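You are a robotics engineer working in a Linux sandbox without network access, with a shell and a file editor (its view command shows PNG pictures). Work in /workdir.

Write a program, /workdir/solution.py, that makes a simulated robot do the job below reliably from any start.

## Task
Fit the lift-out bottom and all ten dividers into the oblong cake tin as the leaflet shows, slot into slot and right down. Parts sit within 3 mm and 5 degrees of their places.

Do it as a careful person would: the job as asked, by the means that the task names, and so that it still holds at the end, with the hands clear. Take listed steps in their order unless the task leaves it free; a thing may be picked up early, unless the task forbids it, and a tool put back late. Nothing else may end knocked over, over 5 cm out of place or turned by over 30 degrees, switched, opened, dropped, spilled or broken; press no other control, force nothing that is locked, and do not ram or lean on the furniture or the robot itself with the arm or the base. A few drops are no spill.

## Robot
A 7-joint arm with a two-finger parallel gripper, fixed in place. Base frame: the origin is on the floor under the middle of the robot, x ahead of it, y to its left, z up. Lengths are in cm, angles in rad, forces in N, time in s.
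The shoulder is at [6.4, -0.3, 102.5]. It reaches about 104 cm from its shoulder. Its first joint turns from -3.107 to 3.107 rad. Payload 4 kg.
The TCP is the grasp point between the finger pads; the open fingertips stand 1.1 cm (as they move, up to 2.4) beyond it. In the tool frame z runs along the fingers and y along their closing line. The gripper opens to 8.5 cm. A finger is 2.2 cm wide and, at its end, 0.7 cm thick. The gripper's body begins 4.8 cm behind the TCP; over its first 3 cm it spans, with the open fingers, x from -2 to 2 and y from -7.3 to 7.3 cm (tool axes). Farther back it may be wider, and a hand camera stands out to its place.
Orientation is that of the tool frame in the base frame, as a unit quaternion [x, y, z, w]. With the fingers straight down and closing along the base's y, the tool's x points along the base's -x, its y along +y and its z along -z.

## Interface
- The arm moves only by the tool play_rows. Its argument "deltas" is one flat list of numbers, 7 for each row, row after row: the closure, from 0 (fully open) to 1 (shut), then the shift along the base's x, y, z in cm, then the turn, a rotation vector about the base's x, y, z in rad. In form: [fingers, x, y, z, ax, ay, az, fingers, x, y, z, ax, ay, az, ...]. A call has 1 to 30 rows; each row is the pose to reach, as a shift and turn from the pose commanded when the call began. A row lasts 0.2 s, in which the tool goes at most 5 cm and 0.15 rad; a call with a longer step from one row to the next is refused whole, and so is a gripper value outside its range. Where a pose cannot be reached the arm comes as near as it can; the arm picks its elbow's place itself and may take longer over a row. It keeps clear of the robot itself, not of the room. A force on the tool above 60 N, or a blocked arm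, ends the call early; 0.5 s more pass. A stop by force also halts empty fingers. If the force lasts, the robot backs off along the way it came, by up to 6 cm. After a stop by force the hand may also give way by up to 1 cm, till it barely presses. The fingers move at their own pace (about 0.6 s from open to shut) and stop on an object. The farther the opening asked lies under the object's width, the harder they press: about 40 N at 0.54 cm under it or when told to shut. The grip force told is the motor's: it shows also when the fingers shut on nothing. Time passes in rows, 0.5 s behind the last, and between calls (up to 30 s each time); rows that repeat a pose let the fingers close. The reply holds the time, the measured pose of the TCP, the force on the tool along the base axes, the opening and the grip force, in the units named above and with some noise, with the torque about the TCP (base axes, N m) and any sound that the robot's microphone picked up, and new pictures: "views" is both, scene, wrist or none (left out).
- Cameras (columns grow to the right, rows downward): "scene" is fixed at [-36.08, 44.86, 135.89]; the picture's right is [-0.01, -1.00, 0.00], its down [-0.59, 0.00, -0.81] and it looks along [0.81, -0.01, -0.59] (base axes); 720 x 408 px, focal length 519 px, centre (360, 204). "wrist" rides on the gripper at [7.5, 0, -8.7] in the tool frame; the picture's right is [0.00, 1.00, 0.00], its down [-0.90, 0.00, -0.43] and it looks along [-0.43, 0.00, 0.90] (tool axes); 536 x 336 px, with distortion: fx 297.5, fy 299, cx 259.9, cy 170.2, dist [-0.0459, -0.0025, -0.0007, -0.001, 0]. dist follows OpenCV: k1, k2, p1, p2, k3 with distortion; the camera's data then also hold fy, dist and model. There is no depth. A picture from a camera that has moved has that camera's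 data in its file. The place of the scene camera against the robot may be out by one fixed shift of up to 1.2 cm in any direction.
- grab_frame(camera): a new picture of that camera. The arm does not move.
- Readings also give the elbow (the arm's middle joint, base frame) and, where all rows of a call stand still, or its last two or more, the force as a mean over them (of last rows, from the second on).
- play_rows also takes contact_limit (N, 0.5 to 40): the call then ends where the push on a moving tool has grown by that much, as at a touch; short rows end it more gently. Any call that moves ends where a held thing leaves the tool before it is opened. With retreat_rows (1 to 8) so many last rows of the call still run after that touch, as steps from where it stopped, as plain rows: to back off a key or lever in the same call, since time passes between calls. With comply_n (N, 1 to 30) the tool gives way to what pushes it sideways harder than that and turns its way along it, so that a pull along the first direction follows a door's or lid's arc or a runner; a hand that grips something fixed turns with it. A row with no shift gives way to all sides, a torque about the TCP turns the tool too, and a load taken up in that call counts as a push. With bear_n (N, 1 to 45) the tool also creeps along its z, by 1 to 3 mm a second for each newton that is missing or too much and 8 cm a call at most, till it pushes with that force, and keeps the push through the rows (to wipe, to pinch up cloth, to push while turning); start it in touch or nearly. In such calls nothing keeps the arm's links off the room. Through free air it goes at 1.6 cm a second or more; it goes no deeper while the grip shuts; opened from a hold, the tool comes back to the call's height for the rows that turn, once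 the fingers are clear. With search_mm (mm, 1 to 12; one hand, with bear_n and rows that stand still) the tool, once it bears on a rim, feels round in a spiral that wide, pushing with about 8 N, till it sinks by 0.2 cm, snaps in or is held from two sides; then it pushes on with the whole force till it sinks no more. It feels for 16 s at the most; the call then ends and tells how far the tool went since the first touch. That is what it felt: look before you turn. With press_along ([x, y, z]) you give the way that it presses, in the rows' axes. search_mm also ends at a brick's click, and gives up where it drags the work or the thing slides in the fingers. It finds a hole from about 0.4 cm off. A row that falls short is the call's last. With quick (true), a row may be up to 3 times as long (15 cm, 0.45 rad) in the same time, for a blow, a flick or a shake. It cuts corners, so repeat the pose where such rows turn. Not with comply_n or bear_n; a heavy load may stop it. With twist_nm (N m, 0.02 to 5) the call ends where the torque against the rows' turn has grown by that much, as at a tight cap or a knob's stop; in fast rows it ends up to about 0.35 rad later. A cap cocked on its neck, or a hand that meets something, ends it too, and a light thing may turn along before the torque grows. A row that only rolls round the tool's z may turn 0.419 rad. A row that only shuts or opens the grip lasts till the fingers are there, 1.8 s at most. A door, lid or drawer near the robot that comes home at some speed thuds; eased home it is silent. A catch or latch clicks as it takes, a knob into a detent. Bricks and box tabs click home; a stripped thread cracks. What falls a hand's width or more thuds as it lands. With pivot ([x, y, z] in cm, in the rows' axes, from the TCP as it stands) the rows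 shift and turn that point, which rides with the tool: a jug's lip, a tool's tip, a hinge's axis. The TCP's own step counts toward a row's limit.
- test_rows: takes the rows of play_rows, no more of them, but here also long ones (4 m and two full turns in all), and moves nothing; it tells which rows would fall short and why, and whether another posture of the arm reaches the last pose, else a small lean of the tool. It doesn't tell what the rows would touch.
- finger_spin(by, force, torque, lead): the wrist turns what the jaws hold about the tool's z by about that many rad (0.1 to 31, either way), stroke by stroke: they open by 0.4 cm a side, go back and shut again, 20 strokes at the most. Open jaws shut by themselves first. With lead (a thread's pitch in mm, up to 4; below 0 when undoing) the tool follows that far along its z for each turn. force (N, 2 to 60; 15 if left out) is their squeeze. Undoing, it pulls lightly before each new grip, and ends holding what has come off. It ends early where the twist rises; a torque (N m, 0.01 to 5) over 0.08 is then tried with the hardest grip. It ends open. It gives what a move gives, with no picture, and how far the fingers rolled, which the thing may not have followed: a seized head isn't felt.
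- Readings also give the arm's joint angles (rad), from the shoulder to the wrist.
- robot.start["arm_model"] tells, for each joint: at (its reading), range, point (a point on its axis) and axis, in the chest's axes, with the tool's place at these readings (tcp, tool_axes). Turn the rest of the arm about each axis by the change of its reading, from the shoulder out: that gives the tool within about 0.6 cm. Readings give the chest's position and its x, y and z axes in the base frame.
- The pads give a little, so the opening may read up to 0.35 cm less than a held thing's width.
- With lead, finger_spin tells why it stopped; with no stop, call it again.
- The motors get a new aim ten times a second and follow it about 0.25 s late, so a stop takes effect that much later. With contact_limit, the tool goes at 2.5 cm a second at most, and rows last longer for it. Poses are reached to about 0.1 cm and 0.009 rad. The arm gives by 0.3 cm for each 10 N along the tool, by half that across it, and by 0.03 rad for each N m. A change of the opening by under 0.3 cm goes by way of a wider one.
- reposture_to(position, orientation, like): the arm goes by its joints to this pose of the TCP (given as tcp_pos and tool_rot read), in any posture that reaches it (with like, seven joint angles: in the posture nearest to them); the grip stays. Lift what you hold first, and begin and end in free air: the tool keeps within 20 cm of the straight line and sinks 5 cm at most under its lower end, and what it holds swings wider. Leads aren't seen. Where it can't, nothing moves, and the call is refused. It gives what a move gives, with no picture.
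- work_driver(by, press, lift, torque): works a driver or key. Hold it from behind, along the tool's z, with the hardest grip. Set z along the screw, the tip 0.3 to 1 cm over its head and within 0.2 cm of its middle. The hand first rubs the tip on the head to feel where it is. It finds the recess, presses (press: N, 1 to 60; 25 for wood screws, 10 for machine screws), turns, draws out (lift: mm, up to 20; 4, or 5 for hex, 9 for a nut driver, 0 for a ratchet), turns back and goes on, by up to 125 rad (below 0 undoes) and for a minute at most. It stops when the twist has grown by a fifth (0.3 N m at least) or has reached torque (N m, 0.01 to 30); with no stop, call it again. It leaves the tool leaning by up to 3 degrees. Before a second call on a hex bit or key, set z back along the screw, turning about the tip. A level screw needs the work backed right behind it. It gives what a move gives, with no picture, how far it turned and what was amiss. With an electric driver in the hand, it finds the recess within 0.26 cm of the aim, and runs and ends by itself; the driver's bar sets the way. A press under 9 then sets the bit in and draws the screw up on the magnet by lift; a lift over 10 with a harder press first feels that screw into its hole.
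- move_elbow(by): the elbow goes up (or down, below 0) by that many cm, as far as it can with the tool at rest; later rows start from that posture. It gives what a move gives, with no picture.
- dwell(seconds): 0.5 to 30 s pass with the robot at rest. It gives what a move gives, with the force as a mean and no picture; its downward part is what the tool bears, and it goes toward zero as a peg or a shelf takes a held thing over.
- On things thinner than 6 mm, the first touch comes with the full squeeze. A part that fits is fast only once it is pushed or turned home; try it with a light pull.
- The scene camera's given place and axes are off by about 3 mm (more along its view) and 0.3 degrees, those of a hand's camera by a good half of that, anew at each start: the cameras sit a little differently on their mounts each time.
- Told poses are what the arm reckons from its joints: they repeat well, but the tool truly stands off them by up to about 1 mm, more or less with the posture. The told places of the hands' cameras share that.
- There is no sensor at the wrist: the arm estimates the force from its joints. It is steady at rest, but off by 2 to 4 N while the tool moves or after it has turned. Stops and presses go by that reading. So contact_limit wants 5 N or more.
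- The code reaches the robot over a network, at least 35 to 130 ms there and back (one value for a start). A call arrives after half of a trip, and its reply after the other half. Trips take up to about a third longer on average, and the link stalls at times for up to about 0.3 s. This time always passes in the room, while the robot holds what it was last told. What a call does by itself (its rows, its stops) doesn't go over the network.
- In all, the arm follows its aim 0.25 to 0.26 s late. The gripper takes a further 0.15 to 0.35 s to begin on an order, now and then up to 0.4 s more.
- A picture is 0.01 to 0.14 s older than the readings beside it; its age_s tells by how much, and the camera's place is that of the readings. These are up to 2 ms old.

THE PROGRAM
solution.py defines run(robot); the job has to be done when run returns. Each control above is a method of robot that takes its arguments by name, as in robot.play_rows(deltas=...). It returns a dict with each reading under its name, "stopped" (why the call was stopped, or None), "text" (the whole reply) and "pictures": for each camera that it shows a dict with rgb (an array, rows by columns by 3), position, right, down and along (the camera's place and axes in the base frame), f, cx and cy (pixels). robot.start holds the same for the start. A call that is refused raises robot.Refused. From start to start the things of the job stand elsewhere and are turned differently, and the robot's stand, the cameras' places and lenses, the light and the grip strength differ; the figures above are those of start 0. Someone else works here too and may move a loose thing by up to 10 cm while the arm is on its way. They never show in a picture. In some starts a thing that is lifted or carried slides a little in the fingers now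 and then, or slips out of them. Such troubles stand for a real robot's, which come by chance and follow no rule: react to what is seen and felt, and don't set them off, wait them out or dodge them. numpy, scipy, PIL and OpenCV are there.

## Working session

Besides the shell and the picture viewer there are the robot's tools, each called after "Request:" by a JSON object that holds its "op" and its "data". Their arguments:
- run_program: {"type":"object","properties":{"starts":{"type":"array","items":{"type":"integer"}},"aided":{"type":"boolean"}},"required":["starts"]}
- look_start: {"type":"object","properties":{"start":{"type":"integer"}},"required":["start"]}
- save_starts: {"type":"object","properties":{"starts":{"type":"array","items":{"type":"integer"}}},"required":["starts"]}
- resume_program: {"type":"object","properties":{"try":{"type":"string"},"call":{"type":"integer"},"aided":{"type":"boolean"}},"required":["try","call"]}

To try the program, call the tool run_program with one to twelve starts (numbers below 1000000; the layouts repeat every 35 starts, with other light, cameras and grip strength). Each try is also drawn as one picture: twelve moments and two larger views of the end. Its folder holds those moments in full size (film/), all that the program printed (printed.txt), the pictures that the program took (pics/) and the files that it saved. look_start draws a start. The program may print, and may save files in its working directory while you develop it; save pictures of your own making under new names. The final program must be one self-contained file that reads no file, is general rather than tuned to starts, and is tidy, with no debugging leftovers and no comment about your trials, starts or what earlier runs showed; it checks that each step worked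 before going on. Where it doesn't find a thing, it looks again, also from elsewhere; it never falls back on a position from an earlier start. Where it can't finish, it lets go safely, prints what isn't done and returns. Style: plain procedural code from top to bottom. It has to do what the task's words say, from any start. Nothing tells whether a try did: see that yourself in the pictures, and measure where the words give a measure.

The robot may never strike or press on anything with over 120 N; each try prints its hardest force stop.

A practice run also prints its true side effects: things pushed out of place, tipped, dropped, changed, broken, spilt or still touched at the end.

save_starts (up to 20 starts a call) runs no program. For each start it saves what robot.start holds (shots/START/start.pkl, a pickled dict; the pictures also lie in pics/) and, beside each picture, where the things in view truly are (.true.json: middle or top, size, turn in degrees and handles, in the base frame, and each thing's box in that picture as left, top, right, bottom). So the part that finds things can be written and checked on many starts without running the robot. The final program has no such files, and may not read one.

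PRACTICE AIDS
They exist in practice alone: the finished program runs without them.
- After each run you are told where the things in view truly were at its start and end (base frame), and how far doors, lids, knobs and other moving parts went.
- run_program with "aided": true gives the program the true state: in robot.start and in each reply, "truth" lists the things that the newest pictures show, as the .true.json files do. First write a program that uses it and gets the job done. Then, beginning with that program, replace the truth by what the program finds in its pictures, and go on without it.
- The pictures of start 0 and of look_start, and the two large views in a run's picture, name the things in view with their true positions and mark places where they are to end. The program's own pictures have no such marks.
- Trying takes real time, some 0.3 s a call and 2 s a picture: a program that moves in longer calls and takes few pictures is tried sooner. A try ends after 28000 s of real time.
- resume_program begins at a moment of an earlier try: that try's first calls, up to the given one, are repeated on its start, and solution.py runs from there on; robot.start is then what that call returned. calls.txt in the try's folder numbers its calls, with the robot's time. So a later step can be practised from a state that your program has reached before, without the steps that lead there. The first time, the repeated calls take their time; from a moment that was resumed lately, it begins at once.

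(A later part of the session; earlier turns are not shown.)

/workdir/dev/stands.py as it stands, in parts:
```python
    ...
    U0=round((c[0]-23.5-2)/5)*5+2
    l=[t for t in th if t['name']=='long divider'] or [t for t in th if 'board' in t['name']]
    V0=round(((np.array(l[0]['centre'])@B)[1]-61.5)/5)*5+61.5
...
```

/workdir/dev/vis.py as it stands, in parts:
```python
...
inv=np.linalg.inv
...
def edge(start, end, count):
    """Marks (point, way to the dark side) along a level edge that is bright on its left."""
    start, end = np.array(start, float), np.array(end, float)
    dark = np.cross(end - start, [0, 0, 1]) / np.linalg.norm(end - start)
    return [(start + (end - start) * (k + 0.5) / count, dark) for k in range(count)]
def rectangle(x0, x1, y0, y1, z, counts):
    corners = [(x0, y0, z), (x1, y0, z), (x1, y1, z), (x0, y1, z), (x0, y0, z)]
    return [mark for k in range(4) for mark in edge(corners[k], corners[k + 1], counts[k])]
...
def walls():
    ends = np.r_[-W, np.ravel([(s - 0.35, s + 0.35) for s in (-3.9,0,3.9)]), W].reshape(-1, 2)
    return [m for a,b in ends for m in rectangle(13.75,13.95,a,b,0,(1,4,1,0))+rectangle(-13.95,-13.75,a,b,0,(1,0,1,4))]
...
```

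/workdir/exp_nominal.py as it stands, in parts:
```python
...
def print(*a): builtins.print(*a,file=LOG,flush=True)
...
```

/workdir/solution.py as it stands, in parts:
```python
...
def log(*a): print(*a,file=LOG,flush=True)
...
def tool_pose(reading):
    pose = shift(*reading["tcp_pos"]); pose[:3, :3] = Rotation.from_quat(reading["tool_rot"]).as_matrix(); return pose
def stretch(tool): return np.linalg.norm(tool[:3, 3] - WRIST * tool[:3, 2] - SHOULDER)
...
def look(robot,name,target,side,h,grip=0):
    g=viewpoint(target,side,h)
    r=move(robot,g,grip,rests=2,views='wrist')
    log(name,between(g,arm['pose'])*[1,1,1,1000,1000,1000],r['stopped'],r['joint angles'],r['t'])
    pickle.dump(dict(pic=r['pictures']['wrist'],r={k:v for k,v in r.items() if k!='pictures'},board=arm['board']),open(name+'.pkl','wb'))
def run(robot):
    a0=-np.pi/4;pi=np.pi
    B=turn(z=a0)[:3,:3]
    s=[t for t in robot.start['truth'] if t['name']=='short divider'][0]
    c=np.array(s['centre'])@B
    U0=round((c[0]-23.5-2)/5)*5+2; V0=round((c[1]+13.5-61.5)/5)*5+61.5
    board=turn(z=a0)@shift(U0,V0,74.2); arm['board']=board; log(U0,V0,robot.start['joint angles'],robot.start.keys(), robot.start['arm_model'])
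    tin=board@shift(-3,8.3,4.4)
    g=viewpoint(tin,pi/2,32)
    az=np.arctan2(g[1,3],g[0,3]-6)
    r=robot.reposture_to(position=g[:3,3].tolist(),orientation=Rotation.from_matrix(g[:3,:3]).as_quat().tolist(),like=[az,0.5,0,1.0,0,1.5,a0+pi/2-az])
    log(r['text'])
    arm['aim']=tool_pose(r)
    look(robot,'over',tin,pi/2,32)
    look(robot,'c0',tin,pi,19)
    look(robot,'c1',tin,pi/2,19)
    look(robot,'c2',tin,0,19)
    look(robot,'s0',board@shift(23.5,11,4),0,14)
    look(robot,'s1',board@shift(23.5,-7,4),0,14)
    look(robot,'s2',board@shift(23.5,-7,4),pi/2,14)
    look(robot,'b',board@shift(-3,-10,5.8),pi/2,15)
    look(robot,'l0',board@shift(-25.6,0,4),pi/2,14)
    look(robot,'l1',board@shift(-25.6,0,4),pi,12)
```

View /workdir/tmp/m.png

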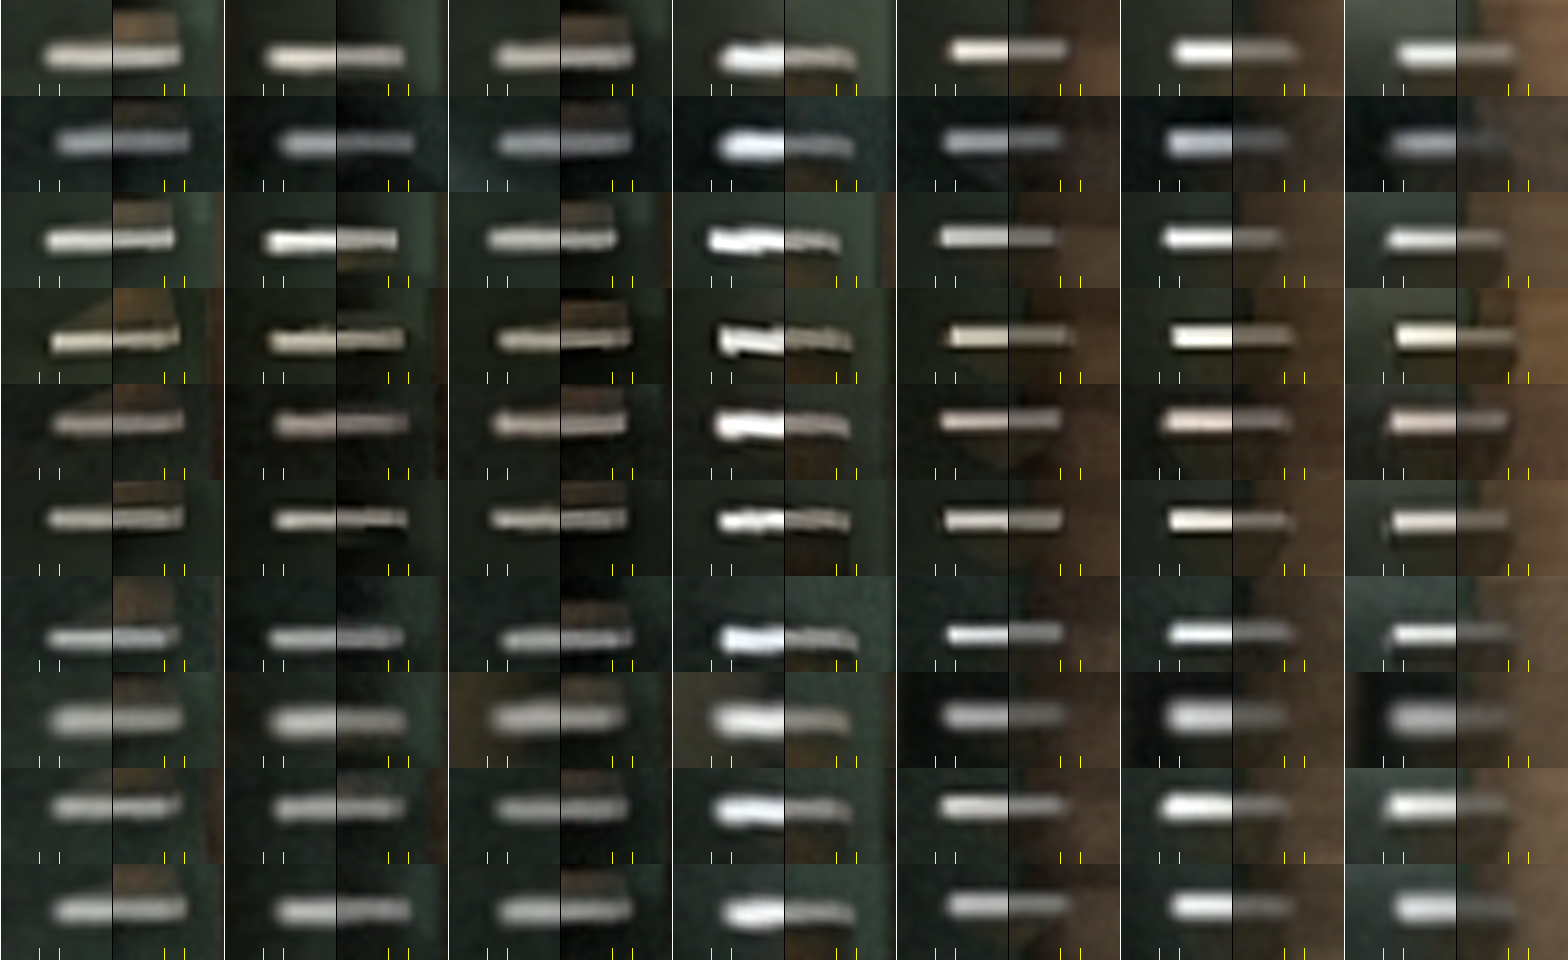

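```bash
cd /workdir && cat > core.py <<'E'
"""Fit the lift-out bottom and the ten dividers into the oblong cake tin.

Lengths are in cm, angles in rad, poses are 4 x 4 matrices with z up. The tin's
pose is the middle of its rim, with x towards the rack of short dividers and y
away from the robot. The bottom's pose lies between the tops of its end walls.
A sheet's pose is the middle of its top edge, with x towards the hand camera.
"""
import itertools
from types import SimpleNamespace

import cv2
import numpy as np
from numpy.linalg import inv, norm
from scipy.optimize import least_squares
from scipy.spatial.transform import Rotation

QUARTER = np.pi / 2

# The robot.
SHOULDER = np.array([6.0, 0.0, 102.5])
WRIST_TO_TCP = 30.95
WRIST_REACH = 73.2
FINGERTIP = 2.4                   # beyond the TCP, with the fingers shut
OPEN, NARROW, LOOSE, SHUT = 0.0, 0.8, 0.86, 1.0
TOUCH = 8.0                       # N

# The kit.
TIN_DEPTH = 4.1
TIN_ON_BOARD = (-3.0, 8.3, 4.4)
WALL_HEIGHT = 5.8
WALL_X = 13.85
WALL_SLOTS = 3.9 * np.arange(1, -2, -1)
LONG_SLOTS = 3.5 * np.arange(-3, 4)
DIVIDER_UNDER_WALL = 1.6
SEATED = 0.22                     # a part that stands higher is not right down


class Unfinished(Exception):
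    """The job cannot go on."""


class Slipped(Exception):
    """The fingers are empty although they should hold a part."""


# ---------------------------------------------------------------- poses

def shift(x=0.0, y=0.0, z=0.0):
    pose = np.eye(4)
    pose[:3, 3] = x, y, z
    return pose


def turn(x=0.0, y=0.0, z=0.0):
    pose = np.eye(4)
    pose[:3, :3] = Rotation.from_rotvec([x, y, z]).as_matrix()
    return pose


def place(pose, points):
    return points @ pose[:3, :3].T + pose[:3, 3]


def between(start, goal):
    """The shift and the rotation vector that lead from one pose to another."""
    rotation = Rotation.from_matrix(goal[:3, :3] @ start[:3, :3].T)
    return np.r_[goal[:3, 3] - start[:3, 3], rotation.as_rotvec()]


def advance(pose, step):
    moved = turn(*step[3:]) @ pose
    moved[:3, 3] = pose[:3, 3] + step[:3]
    return moved


def offset(pose, other):
    """Where the other pose lies, in the axes of the first."""
    return between(np.eye(4), inv(pose) @ other)


def raised(pose, height):
    return shift(z=height) @ pose


# ---------------------------------------------------------------- models

def edge_marks(start, end, count):
    """Marks (a point, the way to the dark side) on a level edge that is bright on its left."""
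    start, end = np.array(start, float), np.array(end, float)
    dark = np.cross(end - start, [0, 0, 1]) / norm(end - start)
    return [(start + (end - start) * (k + 0.5) / count, dark) for k in range(count)]


def patch_marks(x0, x1, y0, y1, z, counts):
    """Marks on the four sides (-y, +x, +y, -x) of a bright rectangle."""
    corners = [(x0, y0, z), (x1, y0, z), (x1, y1, z), (x0, y1, z), (x0, y0, z)]
    return [mark for k in range(4) for mark in edge_marks(corners[k], corners[k + 1], counts[k])]


def lands(half_length, slots):
    """The stretches of a top edge between the mouths of its slots."""
    mouths = [slot + side for slot in sorted(slots) for side in (-0.35, 0.35)]
    return np.reshape([-half_length, *mouths, half_length], (-1, 2))


RIM_MARKS = np.array(patch_marks(-14.5, 14.5, -8.35, 8.35, 0, (24, 14, 24, 14)))
WALL_MARKS = np.array([mark for a, b in lands(7.55, WALL_SLOTS)
                       for mark in patch_marks(WALL_X - 0.1, WALL_X + 0.1, a, b, 0, (1, 4, 1, 0))
                       + patch_marks(-WALL_X - 0.1, -WALL_X + 0.1, a, b, 0, (1, 0, 1, 4))])
PLATE_MARKS = np.array(patch_marks(-13, 13, -7.8, 7.8, 0.2 - WALL_HEIGHT, (16, 0, 16, 0)))
BOTTOM_MARKS = np.concatenate([WALL_MARKS, PLATE_MARKS])

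LONG = SimpleNamespace(
    name="long divider",
    marks=np.array([mark for a, b in lands(13.75, LONG_SLOTS)
                    for mark in patch_marks(a, b, -0.1, 0.1, 0, (3, 1, 3, 1))]),
    racks=[shift(x, 0, 4) @ turn(z=QUARTER) for x in (-21.4, -25.6, -29.8)],
    seats=[shift(0, y, -DIVIDER_UNDER_WALL) @ turn(z=2 * QUARTER) for y in WALL_SLOTS],
    standoff=14.0)
SHORT = SimpleNamespace(
    name="short divider",
    marks=np.array(patch_marks(-7.72, 7.72, -0.1, 0.1, 0, (12, 1, 12, 1))),
    racks=[shift(23.5, y, 4) for y in 4.5 * np.arange(-3, 4)],
    seats=[shift(x, 0, -DIVIDER_UNDER_WALL) @ turn(z=QUARTER) for x in LONG_SLOTS],
    standoff=14.0)


def board_pattern(x, y):
    """How green the board looks from above: table and rack bars below 0, bare metal 0."""
    def box(mid_x, mid_y, half_x, half_y):
        return (abs(x - mid_x) < half_x) & (abs(y - mid_y) < half_y)

    pattern = np.where(box(0, 0, 32, 18), 1.0, -0.7)
    pattern[box(-3, 8.3, 14.3, 8.2) | box(-3, -10, 14, 7.8)] = 0
    pattern[box(-25.6, 9, 5.5, 1) | box(-25.6, -9, 5.5, 1)] = -0.3
    pattern[box(17.5, 0, 1, 15) | box(29.5, 0, 1, 15)] = -0.3
    used = box(0, 0, 35, 21)
    pattern = (pattern - pattern[used].mean()) * used
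    return (pattern / np.sum(pattern ** 2)).astype(np.float32)


# ---------------------------------------------------------------- seeing

def camera_pose(picture):
    camera = shift(*picture["position"])
    camera[:3, :3] = np.transpose([picture["right"], picture["down"], picture["along"]])
    return camera


def sample(picture, image, points):
    """The image's values at points given in the camera's axes; NaN where it does not see them."""
    x, y = points[..., 0] / points[..., 2], points[..., 1] / points[..., 2]
    k1, k2, p1, p2, k3 = picture.get("dist", np.zeros(5))
    r2 = x * x + y * y
    scale = 1 + r2 * (k1 + r2 * (k2 + r2 * k3))
    col = picture["f"] * (x * scale + 2 * p1 * x * y + p2 * (r2 + 2 * x * x)) + picture["cx"] - 0.5
    row = (picture.get("fy", picture["f"]) * (y * scale + 2 * p2 * x * y + p1 * (r2 + 2 * y * y))
           + picture["cy"] - 0.5)
    col[(points[..., 2] <= 0) | (r2 > 2)] = -9
    return cv2.remap(image, col.astype(np.float32), row.astype(np.float32), cv2.INTER_LINEAR,
                     borderValue=np.nan)


def match_board(picture):
    """The board's rough pose from its colours in one picture, and how well they match."""
    red, green, blue = cv2.split(cv2.GaussianBlur(picture["rgb"].astype(np.float32), (0, 0), 1.5))
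    greenness = (green - red) / (red + green + blue + 30)
    greenness = np.clip((greenness - np.median(greenness)) / 0.08, -1, 1)
    x, y = np.meshgrid(*[np.arange(-42, 42.1, 1.5)] * 2)
    patterns = {yaw: board_pattern(x * np.cos(yaw) + y * np.sin(yaw), y * np.cos(yaw) - x * np.sin(yaw))
                for yaw in np.radians(np.arange(-180, 180, 3))}
    x, y = np.meshgrid(*[np.arange(-120, 120.1, 1.5)] * 2)
    best, board = -1.0, None
    for z in np.arange(58.0, 98.0, 3.0):
        points = place(inv(camera_pose(picture)), np.dstack([x, y, np.full_like(x, z)]))
        plan = np.nan_to_num(sample(picture, greenness, points))
        for yaw, pattern in patterns.items():
            faces_robot = y * np.cos(yaw) - x * np.sin(yaw) > 0
            score = cv2.filter2D(plan, -1, pattern, borderType=cv2.BORDER_CONSTANT) * faces_robot
            at = np.unravel_index(score.argmax(), score.shape)
            if score[at] > best:
                # The pattern is seen at about the height of the things on the board.
                best, board = score[at], shift(x[at], y[at], z - 3) @ turn(z=yaw)
    return board, best


def hand_view(picture, tool):
    """A hand camera picture as its blue channel, in which metal is bright, less the open fingers."""
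    blue = cv2.GaussianBlur(picture["rgb"][..., 2].astype(np.float32), (0, 0), 0.6)
    finger = np.array([(100, 245), (100, 212), (135, 212), (280, 320), (280, 340), (120, 340)])
    for side in (-1, 1):
        cv2.fillPoly(blue, [(finger * [side, 1] + [picture["cx"], 0]).astype(np.int32)], np.nan)
    return SimpleNamespace(picture=picture, blue=blue, tool=tool,
                           camera=inv(tool) @ camera_pose(picture))


def into_camera(view, mount):
    """Takes the base frame into the camera's axes; mount is the camera's error on the hand."""
    return inv(view.tool @ mount @ view.camera)


def search(view, mount, pose, marks, spans, step):
    """The pose within spans (x, y, z, yaw) at which most marks lie on an edge, and their share."""
    steps = step * np.array([1, 1, 2, 1 / np.abs(marks[:, 0]).max()])
    *axes, yaws = [size * np.arange(-int(span / size), int(span / size) + 1)
                   for span, size in zip(spans, steps)]
    slides = np.array(list(itertools.product(*axes)))
    seen = into_camera(view, mount) @ pose
    best, found = -2.0, pose
    for yaw in yaws:
        sides = [place(turn(z=yaw), marks[:, 0] + side * marks[:, 1]) for side in (-step, step)]
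        light, dark = [sample(view.picture, view.blue, place(seen, slides[:, None] + points))
                       for points in sides]
        score = np.nan_to_num(np.clip(5 * (light - dark) / (light + dark + 20), -1, 1)).mean(axis=1)
        if score.max() > best:
            best, found = score.max(), pose @ shift(*slides[score.argmax()]) @ turn(z=yaw)
    return found, best


def sight_edges(view, mount, pose, marks, reach):
    """For the marks with an edge within reach: the plane through it and the camera, and its distance."""
    seen = into_camera(view, mount) @ pose
    across = np.arange(-reach - 0.08, reach + 0.09, 0.02)
    level = sample(view.picture, view.blue, place(seen, marks[:, :1] + marks[:, 1:] * across[:, None]))
    visible = np.isfinite(level).all(axis=1)
    marks, level = marks[visible], level[visible]
    fall = level[:, :-8] - level[:, 8:]
    near_peak = abs(np.arange(fall.shape[1]) - fall.argmax(axis=1)[:, None]) < 6
    weight = np.clip(fall - 0.7 * fall.max(axis=1, keepdims=True), 0, None) * near_peak + 1e-9
    distance = weight @ across[4:-4] / weight.sum(axis=1)
    planes = np.cross(place(seen, marks[:, 0] + marks[:, 1] * distance[:, None]),
                      np.cross(marks[:, 1], [0, 0, 1]) @ seen[:3, :3].T)
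    planes /= norm(planes, axis=1, keepdims=True)
    clear = fall.max(axis=1) > 0.1 * (level.mean(axis=1) + 10)
    return SimpleNamespace(points=marks[clear, 0], planes=planes[clear], distance=distance[clear],
                           visible=visible.sum())


def refine(views, mount, pose, marks, play, mount_play=(0,) * 6):
    """Fit a pose, and the mount if given play, to the edges; also the share of marks that agree."""
    play = np.r_[play, mount_play]
    free = play > 0

    def unpack(values):
        change = np.zeros(12)
        change[free] = values * play[free]
        return (pose @ advance(np.eye(4), change[:6]), mount @ advance(np.eye(4), change[6:]))

    def misses(values, sights):
        part, camera = unpack(values)
        gaps = [np.sum(place(into_camera(view, camera) @ part, sight.points) * sight.planes, axis=1)
                for view, sight in zip(views, sights)]
        return np.concatenate([0.3 * values, np.concatenate(gaps) / 0.04])

    values = np.zeros(free.sum())
    for reach in (0.4, 0.26, 0.2, 0.2):
        part, camera = unpack(values)
        sights = [sight_edges(view, camera, part, marks, reach) for view in views]
        values = least_squares(misses, values, args=(sights,), loss="cauchy").x
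    agree = sum(np.sum(abs(sight.distance) < 0.1) for sight in sights)
    visible = max(sum(sight.visible for sight in sights), len(marks) / 2)
    return *unpack(values), agree / visible


LEVEL = (1, 1, 0, 0, 0, 0.05)
ANY_HEIGHT = (1, 1, 1, 0, 0, 0.05)
ANY_POSE = (1, 1, 1, 0.05, 0.05, 0.05)


def locate(job, view, guess, marks, spans, step, play):
    """A thing's pose near the guess, or None if the view does not show it there."""
    pose, score = search(view, job.mount, guess, marks, spans, step)
    pose, _, agree = refine([view], job.mount, pose, marks, play)
    return pose if score > 0.45 and agree > 0.6 else None


# ---------------------------------------------------------------- moving

def note_reading(job, reading):
    job.reading = reading
    job.tool = shift(*reading["tcp_pos"])
    job.tool[:3, :3] = Rotation.from_quat(reading["tool_rot"]).as_matrix()


def move(job, goal, fingers, stride=4.0, rests=1, **options):
    """One straight move. The pose that the arm is aiming at is tracked from the readings."""
    step = between(job.aim, goal)
    count = int(max(norm(step[:3]) / stride, norm(step[3:]) / 0.14)) + 1
    count = min(count, 30 - rests)
    rows = [[fingers, *step * min(k / count, 1)] for k in range(1, count + rests + 1)]
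    note_reading(job, job.robot.play_rows(deltas=np.ravel(rows).tolist(), **options))
    job.aim = advance(goal, between(goal, job.tool) * (1.0 if job.reading["stopped"] else 0.6))
    if job.holding and fingers == SHUT and job.reading["opening"] < 0.08:
        job.holding = False
        raise Slipped


def travel(job, goal, fingers, **options):
    """A move through free air, checked for having arrived."""
    for _ in range(2):
        move(job, goal, fingers, **options)
        if norm(between(job.tool, goal)[:3]) < 1.0:
            return
    raise Unfinished(f"the arm did not get where it should ({job.reading['stopped']})")


def trim(job, goal, fingers):
    """Take out what friction in the joints leaves of an error."""
    for _ in range(4):
        error = offset(goal, job.tool)
        if norm(error[:2]) < 0.05 and abs(error[5]) < 0.004:
            return
        move(job, goal, fingers)


def feel(job, goal, fingers, stride=0.4):
    """Go slowly, until something is touched; returns how far above the goal the tool ended."""
    move(job, goal, fingers, stride=stride, contact_limit=TOUCH)
    return job.tool[2, 3] - goal[2, 3]


def stretch(tool):
    return norm(tool[:3, 3] - WRIST_TO_TCP * tool[:3, 2] - SHOULDER)


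def lean_into_reach(pivot, hold, axis, spare=0.0):
    """The tool's pose pivot @ hold, leaned about the axis through the pivot as little as needed."""
    for angle in np.arange(0, 0.6, 0.002):
        tool = min((advance(pivot, np.r_[0, 0, 0, axis * side]) @ hold for side in (angle, -angle)),
                   key=stretch)
        if stretch(tool) < WRIST_REACH - spare:
            return tool
    raise Unfinished("a part is out of reach")


def point_at(spot, standoff, spare):
    """The tool pointing down at a spot, with the camera on the side of the spot's x axis."""
    axis = np.cross(spot[:3, 3] - SHOULDER, [0, 0, 1])
    return lean_into_reach(spot, shift(z=standoff) @ turn(x=np.pi), axis / norm(axis), spare)


def look_at(job, spot, standoff):
    travel(job, point_at(spot, standoff, 1.5), OPEN, rests=3, views="wrist")
    return hand_view(job.reading["pictures"]["wrist"], job.tool)


def press_on(job, spot, above, below):
    """Press the shut fingertips down at a spot; returns how far above it they met something."""
    tool = point_at(spot, FINGERTIP, 0.8)
    travel(job, raised(tool, above), SHUT, rests=3)
    height = feel(job, raised(tool, -below), SHUT, stride=0.3) - below
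    lowest_corner = 1.1 * abs(tool[2, 0]) + 0.35 * abs(tool[2, 1])
    travel(job, raised(tool, above), SHUT)
    return height - lowest_corner


def pinch(along, depth, tilt):
    """The tool's pose on a sheet, with the fingertips' middle at a depth under its top edge."""
    return shift(along, 0, -depth) @ turn(x=np.pi) @ turn(y=tilt) @ shift(z=-FINGERTIP)


def on_sheet(sheet, hold, pivot_depth):
    """The tool's pose that holds a sheet there, rolled with it a little if the reach is short."""
    return lean_into_reach(sheet @ shift(z=-pivot_depth), shift(z=pivot_depth) @ hold, sheet[:3, 0])


def take(job, sheet, hold):
    """Pinch a standing sheet; returns the hold as it came out, or None if nothing was caught."""
    goal = on_sheet(sheet, hold, 3.3)
    above = on_sheet(raised(sheet, 6), hold, 3.3)
    travel(job, above, NARROW)
    if feel(job, goal, NARROW, stride=0.5) < 0.3:
        trim(job, goal, NARROW)
        error = offset(goal, job.tool)
        move(job, goal, SHUT, rests=5)
        if 0.08 < job.reading["opening"] < 0.4:
            job.holding = True
            return hold @ shift(error[0], 0, error[2]) @ turn(y=error[4])
        move(job, goal, NARROW, rests=4)
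    travel(job, above, NARROW, stride=1.0)
    return None


def let_go(job, rise):
    move(job, job.aim, LOOSE, rests=4)
    job.holding = False
    travel(job, raised(job.aim, rise), LOOSE, stride=1.5)


# ---------------------------------------------------------------- the tin

def approach(job, goal):
    """Go to a pose by the joints, into a posture that leaves the wrist room to turn both ways."""
    bearing = np.arctan2(*(goal[:3, 3] - SHOULDER)[[1, 0]])
    wrist = (np.arctan2(goal[1, 0], goal[0, 0]) - bearing + np.pi) % (2 * np.pi) - np.pi
    try:
        note_reading(job, job.robot.reposture_to(
            position=goal[:3, 3].tolist(),
            orientation=Rotation.from_matrix(goal[:3, :3]).as_quat().tolist(),
            like=[bearing, 0.5, 0.0, 1.0, 0.0, 1.5, wrist]))
        job.aim = job.tool
    except job.robot.Refused:
        travel(job, goal, OPEN)


def find_tin(job):
    """Find the board in the scene picture, then the tin in the hand camera's."""
    picture = job.robot.start["pictures"]["scene"]
    for swing, standoff in ((0.5, 32), (-1.0, 38), (0.5, 27), (0.0, 35)):
        board, score = match_board(picture)
        if score > 0.22:
            guess = board @ shift(*TIN_ON_BOARD)
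            approach(job, point_at(guess @ turn(z=QUARTER), standoff, 1.5))
            view = look_at(job, guess @ turn(z=QUARTER), standoff)
            tin = locate(job, view, guess, RIM_MARKS, (6, 6, 5, 0.09), 0.4, ANY_HEIGHT)
            if tin is not None:
                return tin
        travel(job, shift(*SHOULDER) @ turn(z=swing) @ shift(*-SHOULDER) @ job.aim, OPEN)
        picture = job.robot.grab_frame(camera="scene")["pictures"]["scene"]
    raise Unfinished("the tin was not found")


def survey_tin(job):
    """Feel the tin's floor and view its rim from three sides: its pose and the camera's error."""
    for _ in range(3):
        tin = find_tin(job)
        tin = raised(tin, press_on(job, tin @ shift(z=-TIN_DEPTH) @ turn(z=QUARTER), 8.0, 1.5) * 1.0) if False else tin
        floor = tin @ shift(z=-TIN_DEPTH) @ turn(z=QUARTER)
        travel(job, raised(point_at(floor, FINGERTIP, 0.8), 10), SHUT)
        error = press_on(job, floor, 3.0, 2.0)
        travel(job, raised(job.aim, 7), SHUT)
        if abs(error) > 1.5:
            continue
        tin = raised(tin, error)
        views = [look_at(job, tin @ turn(z=side * QUARTER), 19) for side in (0, 1, 2)]
        mount = np.eye(4)
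        for _ in range(2):
            tin, mount, agree = refine(views, mount, tin, RIM_MARKS, LEVEL,
                                       (0.1, 0.1, 0.2, 0.001, 0.001, 0))
        if agree > 0.6:
            job.tin, job.mount = tin, mount
            job.board = tin @ inv(shift(*TIN_ON_BOARD))
            return
    raise Unfinished("the tin could not be measured")


def bottom_in_tin(job):
    """Measure tin and bottom anew; True if the bottom lies flat on the tin's floor."""
    for standoff in (15, 19):
        view = look_at(job, job.tin @ shift(y=0.8) @ turn(z=QUARTER), standoff)
        seat = raised(job.tin, WALL_HEIGHT - TIN_DEPTH)
        bottom = locate(job, view, seat, WALL_MARKS, (0.5, 0.5, 0, 0.02), 0.1, LEVEL)
        if bottom is not None:
            free = refine([view], job.mount, bottom, WALL_MARKS, (1, 1, 1, 0.02, 0.02, 0.05))[0]
            if abs(offset(seat, free)[2]) < 0.5:
                job.bottom = bottom
                return True
    return False


# ---------------------------------------------------------------- the bottom

def find_bottom(job):
    """The bottom's pose on the board, from far and then from close by; None if it is not seen."""
    usual = job.board @ shift(-3, -10, WALL_HEIGHT)
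    for ahead, standoff in ((8, 30), (0, 30), (4, 36)):
        view = look_at(job, usual @ shift(y=ahead) @ turn(z=QUARTER), standoff)
        bottom, _ = search(view, job.mount, usual, BOTTOM_MARKS, (12, 11, 0, 0.6), 0.4)
        view = look_at(job, bottom @ turn(z=QUARTER), 14)
        bottom = locate(job, view, bottom, BOTTOM_MARKS, (1, 1, 0, 0.05), 0.12, LEVEL)
        if bottom is not None:
            return bottom
    return None


def entry_pose(job, height, back, swing, roll, pitch):
    """The held wall's pose, by the height of its foot over the rim and the far end's swing."""
    foot = job.tin @ shift(WALL_X + back, 0, height)
    slant = turn(z=-swing / (2 * WALL_X)) @ turn(y=-pitch) @ turn(x=roll)
    return foot @ slant @ shift(z=WALL_HEIGHT) @ turn(z=QUARTER)


def lower_bottom(job, hold):
    """Put the far corner in first, then the far end, then the held end; True if all went in."""
    start = entry_pose(job, 4.5, 0.6, 0.5, 0.085, 0.07) @ hold
    travel(job, start, SHUT, stride=1.5)
    trim(job, start, SHUT)
    for stage in ((2.2, 0.6, 0.5, 0.085, 0.07), (2.1, 0.6, -0.3, 0.085, 0.07),
                  (1.3, 0.6, -0.3, 0.02, 0.07), (0.9, 0.0, 0.0, 0.01, 0.06),
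                  (-0.6, 0.0, 0.0, 0.0, 0.04), (-2.15, 0.0, 0.0, 0.0, 0.025)):
        if feel(job, entry_pose(job, *stage) @ hold, SHUT, stride=0.3) > 0.5:
            travel(job, start, SHUT, stride=1.0)
            return False
    return True


def fit_bottom(job):
    for _ in range(5):
        bottom = find_bottom(job)
        if bottom is None:
            continue
        wall = bottom @ shift(WALL_X) @ turn(z=QUARTER)
        hold = take(job, wall, pinch(0, 3.3, 0.06))
        if hold is None:
            continue
        try:
            travel(job, raised(wall, 8.5) @ hold, SHUT, stride=1.0)
            if not any(lower_bottom(job, hold) for _ in range(2)):
                travel(job, raised(wall, 8.5) @ hold, SHUT, stride=1.5)
                feel(job, wall @ hold, SHUT)
            let_go(job, 6)
        except Slipped:
            travel(job, raised(job.aim, 5), LOOSE)
        if bottom_in_tin(job):
            return
    raise Unfinished("the bottom does not lie in the tin")


# ---------------------------------------------------------------- the dividers

def find_divider(job, kind, racks):
    """The pose of the next divider that stands in its rack; empty places are struck off the list."""
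    while racks:
        guess = job.board @ racks[0]
        for aside in (2.0, -2.0):
            view = look_at(job, guess @ shift(y=aside), kind.standoff)
            rough, _ = search(view, job.mount, guess, kind.marks, (0, 1.2, 0, 0.03), 0.1)
            sheet = locate(job, view, rough, kind.marks, (3.0, 0.2, 0, 0.01), 0.1, LEVEL)
            if sheet is not None:
                return sheet
        racks.pop(0)
    return None


def choose_hold(kind, sheet, seat):
    """A long divider is held at its middle, a short one beside it, where the fingers fit a cell."""
    if kind is LONG:
        return pinch(0, 2.0, 0)
    for tilt in np.arange(0.1, 0.53, 0.01):
        depth = 2.0 - 1.35 * tilt
        hold = pinch(1.95 + (depth + 1.1 * np.sin(tilt)) * np.tan(tilt) / 2, depth, tilt)
        if max(stretch(raised(sheet, 2) @ hold), stretch(raised(seat, 7) @ hold)) < WRIST_REACH:
            break
    return hold


def lower_divider(job, seat, hold):
    """Lower a held divider into its slots, shifting it where it catches; returns the height left."""
    def tool(height, along=0.0, across=0.0):
        return on_sheet(seat @ shift(along, across, height), hold, 1.0)

    for across in (0.0, 0.2, -0.2):
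        travel(job, tool(7.5, 0, across), SHUT)
        trim(job, tool(7.5, 0, across), SHUT)
        height = feel(job, tool(3.0, 0, across), SHUT) + 3.0
        if height > 3.3:
            continue
        trim(job, tool(3.0), SHUT)
        for along in (0.0, 0.2, -0.2, 0.35, -0.35):
            if along:
                move(job, tool(height + 0.6), SHUT)
                move(job, tool(height + 0.6, along), SHUT)
            height = feel(job, tool(-0.1, along), SHUT, stride=0.3) - 0.1
            if height < 0.75:
                return height
        if height < 2.2:
            return height
    return height


def fit_divider(job, kind, racks, seat_in_bottom):
    for _ in range(6):
        sheet = find_divider(job, kind, racks)
        if sheet is None:
            raise Unfinished(f"no {kind.name} was found")
        seat = job.bottom @ seat_in_bottom
        hold = take(job, sheet, choose_hold(kind, sheet, seat))
        if hold is None:
            continue
        try:
            travel(job, on_sheet(raised(sheet, 2), hold, 3.3), SHUT, stride=1.0)
            travel(job, on_sheet(raised(sheet, 8), hold, 3.3), SHUT, stride=1.5)
            height = lower_divider(job, seat, hold)
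        except Slipped:
            travel(job, raised(job.aim, 3), LOOSE)
            continue
        racks.pop(0)
        if height > 2.2:
            raise Unfinished(f"a {kind.name} does not go into its slots")
        let_go(job, 3.0)
        height = press_on(job, seat @ shift(1.75, 0.35), height + 1.0, 0.6)
        travel(job, raised(job.aim, 4), SHUT)
        if abs(height) < SEATED:
            return
        raise Unfinished(f"a {kind.name} is not right down")
    raise Unfinished(f"a {kind.name} could not be taken")


def run(robot):
    job = SimpleNamespace(robot=robot, mount=np.eye(4), holding=False)
    note_reading(job, robot.start)
    job.aim = job.tool
    try:
        survey_tin(job)
        fit_bottom(job)
        for kind in (LONG, SHORT):
            racks = list(kind.racks)
            for seat in kind.seats:
                fit_divider(job, kind, racks, seat)
                if not bottom_in_tin(job):
                    raise Unfinished("the bottom is no longer seen in the tin")
        print("The bottom and all ten dividers are in the tin.")
    except Unfinished as reason:
        print(f"Not finished: {reason}.")
E
sed -i '/\* 1.0) if False else tin/d' core.py
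cat > dev/harness.py <<'E'


# ======== dev harness ========
import time as _time, pickle as _pickle, builtins as _b
np.set_printoptions(suppress=True,precision=2,linewidth=220,floatmode='fixed')
_LOG=open('log.txt','w'); _J={}
_B=turn(z=-np.pi/4)[:3,:3]
def _log(*a): _b.print(*a,file=_LOG,flush=True)
def _bf(p): return (np.array(p)-_J['o'])@_B
def _truth(cam='scene'):
    if not _J['aided']: return []
    return _J['robot'].grab_frame(camera=cam).get('truth',[])
def _near(key,want,things):
    c=[(_bf(t['centre'])-want,t) for t in things if key in t['name'] and 'board' not in t['name']]
    if not c: return None
    d,t=min(c,key=lambda x:norm(x[0])); return d,round((t['yaw']+45+45)%90-45,1),t['tilt']
class _Rob:
    def __init__(s,r): s.r=r; s.n=0; s.start=r.start; s.Refused=r.Refused
    def __getattr__(s,k):
        f=getattr(s.r,k)
        def g(**kw):
            s.n+=1; return f(**kw)
        return g
def _wrap(name,after=None,before=None):
    f=globals()[name]
    def g(*a,**k):
        if before: before(*a,**k)
        r=f(*a,**k)
        if after: after(r,*a,**k)
        return r
    globals()[name]=g
_move=move
def move(job,goal,fingers,**k):
    _J['job']=job
    try: _move(job,goal,fingers,**k)
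    except Slipped:
        _log('SLIP call',job.robot.n,'t',job.reading['t'],'since grip %.1f'%(job.reading['t']-_J.get('tg',0)),'tcp',_bf(job.tool[:3,3]),job.reading['stopped'])
        if _J['aided']:
            job.robot.dwell(seconds=1.5)
            _log('   AFTER',[(t['name'][:2],_bf(t['centre']),t['yaw'],t['tilt']) for t in _truth() if ('divider' in t['name'] or 'bottom' in t['name']) and 'board' not in t['name'] and (t['tilt']>0 or t['centre'][2] not in(76.2,76.7,77.4))])
        raise
    e=between(goal,job.tool); r=job.reading
    _log('    .',job.robot.n,r['t'],_bf(job.tool[:3,3]),'e',e[:3]@_B,np.round(e[3:]@_B*1000).astype(int),'F',np.round(np.array(r['wrist_force'])@_B).astype(int),'op',r['opening'],(r['stopped'] or '')[:50])
_search=search
def search(*a):
    r=_search(*a); _J['score']=r[1]; return r
_refine=refine
def refine(*a):
    r=_refine(*a); _J['agree']=r[2]; return r
def _pp(p): return None if p is None else np.r_[_bf(p[:3,3]),(np.degrees(np.arctan2(p[1,0],p[0,0]))+90)%90-45]
_wrap('locate',lambda r,job,view,guess,marks,*a:_log('  locate',len(marks),_pp(r),'score %.2f agree %.2f'%(_J['score'],_J['agree'])))
_wrap('match_board',lambda r,p:_log('  board',_pp(r[0]),'%.2f'%r[1]))
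_wrap('survey_tin',lambda r,job:_log('TIN',_pp(job.tin),'agree %.2f'%_J['agree'],'mount',between(np.eye(4),job.mount)*[1,1,1,100,100,100]))
_wrap('press_on',lambda r,job,*a:_log('  press %.2f'%r,'call',job.robot.n))
def _tk(r,job,sheet,hold):
    _J['tg']=job.reading['t']; _log('  take',_pp(sheet),None if r is None else offset(hold,r)[[0,2,4]],'call',job.robot.n,'ff',job.reading['finger_force'])
_wrap('take',_tk)
_wrap('lower_divider',lambda r,job,*a:_log('  lowered %.2f'%r,'call',job.robot.n),lambda job,seat,hold:_J.update(seat=seat,hold=hold,first=True))
_wrap('lower_bottom',lambda r,job,*a:_log('  bottom lowered',r,'call',job.robot.n))
def _tr(r,job,goal,fingers):
    if job.holding and _J.pop('first',None) and _J['aided'] and PROBE:
        th=_truth(); b=[t for t in th if 'bottom' in t['name']]
        if b:
            seat=_bf(b[0]['centre'])+(inv(job.bottom)@_J['seat'])[:3,3]+[0,0,2.9-2+7.5]
            _log('  HELD',_near('divider',seat,th),'bottom',_bf(b[0]['centre']),b[0]['yaw'],'seen',_pp(job.bottom))
_wrap('trim',_tr)
PROBE=True
_run=run
def run(robot):
    rob=_Rob(robot); _J['robot']=rob; _J['aided']='truth' in robot.start; _J['o']=np.zeros(3)
    if _J['aided']:
        s=[t for t in robot.start['truth'] if t['name']=='short divider']
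        l=[t for t in robot.start['truth'] if t['name']=='long divider']
        if s and l:
            U0=round(((np.array(s[0]['centre'])@_B)[0]-25.5)/5)*5+2; V0=round(((np.array(l[0]['centre'])@_B)[1]-61.5)/5)*5+61.5
            _J['o']=_B@[U0,V0,0]; _log('STAND',U0,V0)
    t0=_time.process_time()
    _run(rob)
    th=_truth()+_truth('wrist')
    _log('END cpu %.0f'%(_time.process_time()-t0),sorted({(t['name'][:2],t['centre'][2],t['tilt']) for t in th if ('divider' in t['name'] or 'bottom' in t['name']) and 'board' not in t['name']}))
E
cat core.py dev/harness.py > solution.py && python3 -c "import solution" && rm -f log.txt
```

```text
(no output)
```

Request:
{"op": "run_program", "data": {"starts": [0,24,27], "aided": true}}

```text
start 0: the program ran to its end; ended at 197 s after 107 calls; force stops 0; side effects: none; picture: runs/012_start0/film.png
truly, at the start (base frame, cm): lift-out bottom middle [28.6, 44.2, 77.1], turned -45.0 degrees; long divider middle [16.8, 70.2, 76.2], turned 45.0 degrees; long divider middle [19.7, 67.2, 76.2], turned 45.0 degrees; long divider middle [22.7, 64.3, 76.2], turned 45.0 degrees; short divider middle [44.9, 23.0, 76.2], turned -45.0 degrees; short divider middle [48.1, 26.2, 76.2], turned -45.0 degrees; short divider middle [51.3, 29.3, 76.2], turned -45.0 degrees; short divider middle [54.4, 32.5, 76.2], turned -45.0 degrees; short divider middle [57.6, 35.7, 76.2], turned -45.0 degrees; short divider middle [60.8, 38.9, 76.2], turned -45.0 degrees; short divider middle [64.0, 42.1, 76.2], turned -45.0 degrees; divider board middle [37.8, 49.1, 74.3], turned -45.0 degrees; oblong cake tin middle [41.6, 57.1, 76.4], turned -45.0 degrees
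truly, at the end (base frame, cm): lift-out bottom middle [41.8, 57.0, 77.4], turned -45.0 degrees; long divider middle [38.9, 54.3, 77.7], turned 135.0 degrees; long divider middle [41.7, 57.1, 76.7], turned 135.0 degrees; long divider middle [44.4, 59.9, 76.7], turned 135.0 degrees; short divider middle [44.9, 23.0, 76.2], turned -45.0 degrees; short divider middle [48.1, 26.2, 76.2], turned -45.0 degrees; short divider middle [51.3, 29.3, 76.2], turned -45.0 degrees; short divider middle [54.4, 32.5, 76.2], turned -45.0 degrees; short divider middle [57.6, 35.7, 76.2], turned -45.0 degrees; short divider middle [60.8, 38.9, 76.2], turned -45.0 degrees; short divider middle [64.0, 42.1, 76.2], turned -45.0 degrees; oblong cake tin middle [41.7, 57.1, 76.4], turned -45.0 degrees; divider board middle [37.8, 49.1, 74.3], turned -45.0 degrees; leaflet middle [54.5, 79.0, 86.3], turned -38.0 degrees; green t-shirt middle [3.3, 79.6, 76.0], its own corners (two of the hem, then the upper outer ends) [[1.6, 84.3, 73.6], [2.8, 78.2, 76.1], [3.3, 92.2, 73.6], [-4.7, 75.9, 73.5]], the middle of its top edge [15.8, 80.8, 73.7], 20% lying open; wash tray middle [12.2, 88.5, 75.5], turned -45.0 degrees
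Not finished: a long divider is not right down.

start 24: the program ran to its end; ended at 189 s after 95 calls; force stops 0; side effects: none; picture: runs/012_start24/film.png
truly, at the start (base frame, cm): lift-out bottom middle [33.4, 23.6, 77.1], turned 135.0 degrees; long divider middle [20.3, 52.5, 76.2], turned 45.0 degrees; long divider middle [23.3, 49.6, 76.2], turned 45.0 degrees; long divider middle [26.2, 46.6, 76.2], turned 45.0 degrees; short divider middle [48.4, 5.3, 76.2], turned -45.0 degrees; short divider middle [51.6, 8.5, 76.2], turned -45.0 degrees; short divider middle [54.8, 11.7, 76.2], turned -45.0 degrees; short divider middle [58.0, 14.8, 76.2], turned -45.0 degrees; short divider middle [61.2, 18.0, 76.2], turned -45.0 degrees; short divider middle [64.3, 21.2, 76.2], turned -45.0 degrees; short divider middle [67.5, 24.4, 76.2], turned -45.0 degrees; folded maroon t-shirt middle [74.8, 0.8, 76.1], turned -44.0 degrees
truly, at the end (base frame, cm): lift-out bottom middle [45.1, 39.2, 77.4], turned 135.0 degrees; long divider middle [42.3, 36.5, 77.7], turned 135.0 degrees; long divider middle [45.0, 39.3, 76.7], turned 135.0 degrees; long divider middle [47.8, 42.0, 76.7], turned 135.0 degrees; short divider middle [48.4, 5.3, 76.2], turned -45.0 degrees; short divider middle [51.6, 8.5, 76.2], turned -45.0 degrees; short divider middle [54.8, 11.7, 76.2], turned -45.0 degrees; short divider middle [58.0, 14.8, 76.2], turned -45.0 degrees; short divider middle [61.2, 18.0, 76.2], turned -45.0 degrees; short divider middle [64.3, 21.2, 76.2], turned -45.0 degrees; short divider middle [67.5, 24.4, 76.2], turned -45.0 degrees; oblong cake tin middle [45.1, 39.4, 76.4], turned -45.0 degrees; divider board middle [41.4,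 31.5, 74.3], turned -45.0 degrees; leaflet middle [59.7, 64.2, 86.3], turned -44.0 degrees; green t-shirt middle [6.8, 61.9, 76.0], its own corners (two of the hem, then the upper outer ends) [[5.1, 66.6, 73.6], [6.3, 60.5, 76.1], [6.8, 74.5, 73.6], [-1.2, 58.2, 73.5]], the middle of its top edge [19.4, 63.2, 73.7], 20% lying open; wash tray middle [15.7, 70.9, 75.5], turned -45.0 degrees
Not finished: a long divider is not right down.

start 27: the program ran to its end; ended at 56 s after 27 calls; force stops 0; side effects: none; picture: runs/012_start27/film.png
truly, at the start (base frame, cm): lift-out bottom middle [42.8, 37.1, 77.1], turned -45.0 degrees; long divider middle [30.9, 63.1, 76.2], turned 45.0 degrees; long divider middle [33.9, 60.2, 76.2], turned 45.0 degrees; long divider middle [36.8, 57.2, 76.2], turned 45.0 degrees; short divider middle [59.0, 15.9, 76.2], turned -45.0 degrees; short divider middle [62.2, 19.1, 76.2], turned -45.0 degrees; short divider middle [65.4, 22.3, 76.2], turned -45.0 degrees; short divider middle [68.6, 25.5, 76.2], turned -45.0 degrees; short divider middle [71.8, 28.6, 76.2], turned -45.0 degrees; short divider middle [75.0, 31.8, 76.2], turned -45.0 degrees; short divider middle [78.1, 35.0, 76.2], turned -45.0 degrees; divider board middle [52.0, 42.1, 74.3], turned -45.0 degrees
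truly, at the end (base frame, cm): lift-out bottom middle [42.8, 37.1, 77.1], turned -45.0 degrees; long divider middle [30.9, 63.1, 76.2], turned 45.0 degrees; long divider middle [33.9, 60.2, 76.2], turned 45.0 degrees; long divider middle [36.8, 57.2, 76.2], turned 45.0 degrees; short divider middle [59.0, 15.9, 76.2], turned -45.0 degrees; short divider middle [62.2, 19.1, 76.2], turned -45.0 degrees; short divider middle [65.4, 22.3, 76.2], turned -45.0 degrees; short divider middle [68.6, 25.5, 76.2], turned -45.0 degrees; short divider middle [71.8, 28.6, 76.2], turned -45.0 degrees; short divider middle [75.0, 31.8, 76.2], turned -45.0 degrees; short divider middle [78.1, 35.0, 76.2], turned -45.0 degrees; oblong cake tin middle [55.8, 50.1, 76.4], turned -45.0 degrees; divider board middle [52.0, 42.1, 74.3], turned -45.0 degrees; leaflet middle [70.2, 69.2, 86.3], turned -47.0 degrees
Not finished: the tin could not be measured.
```

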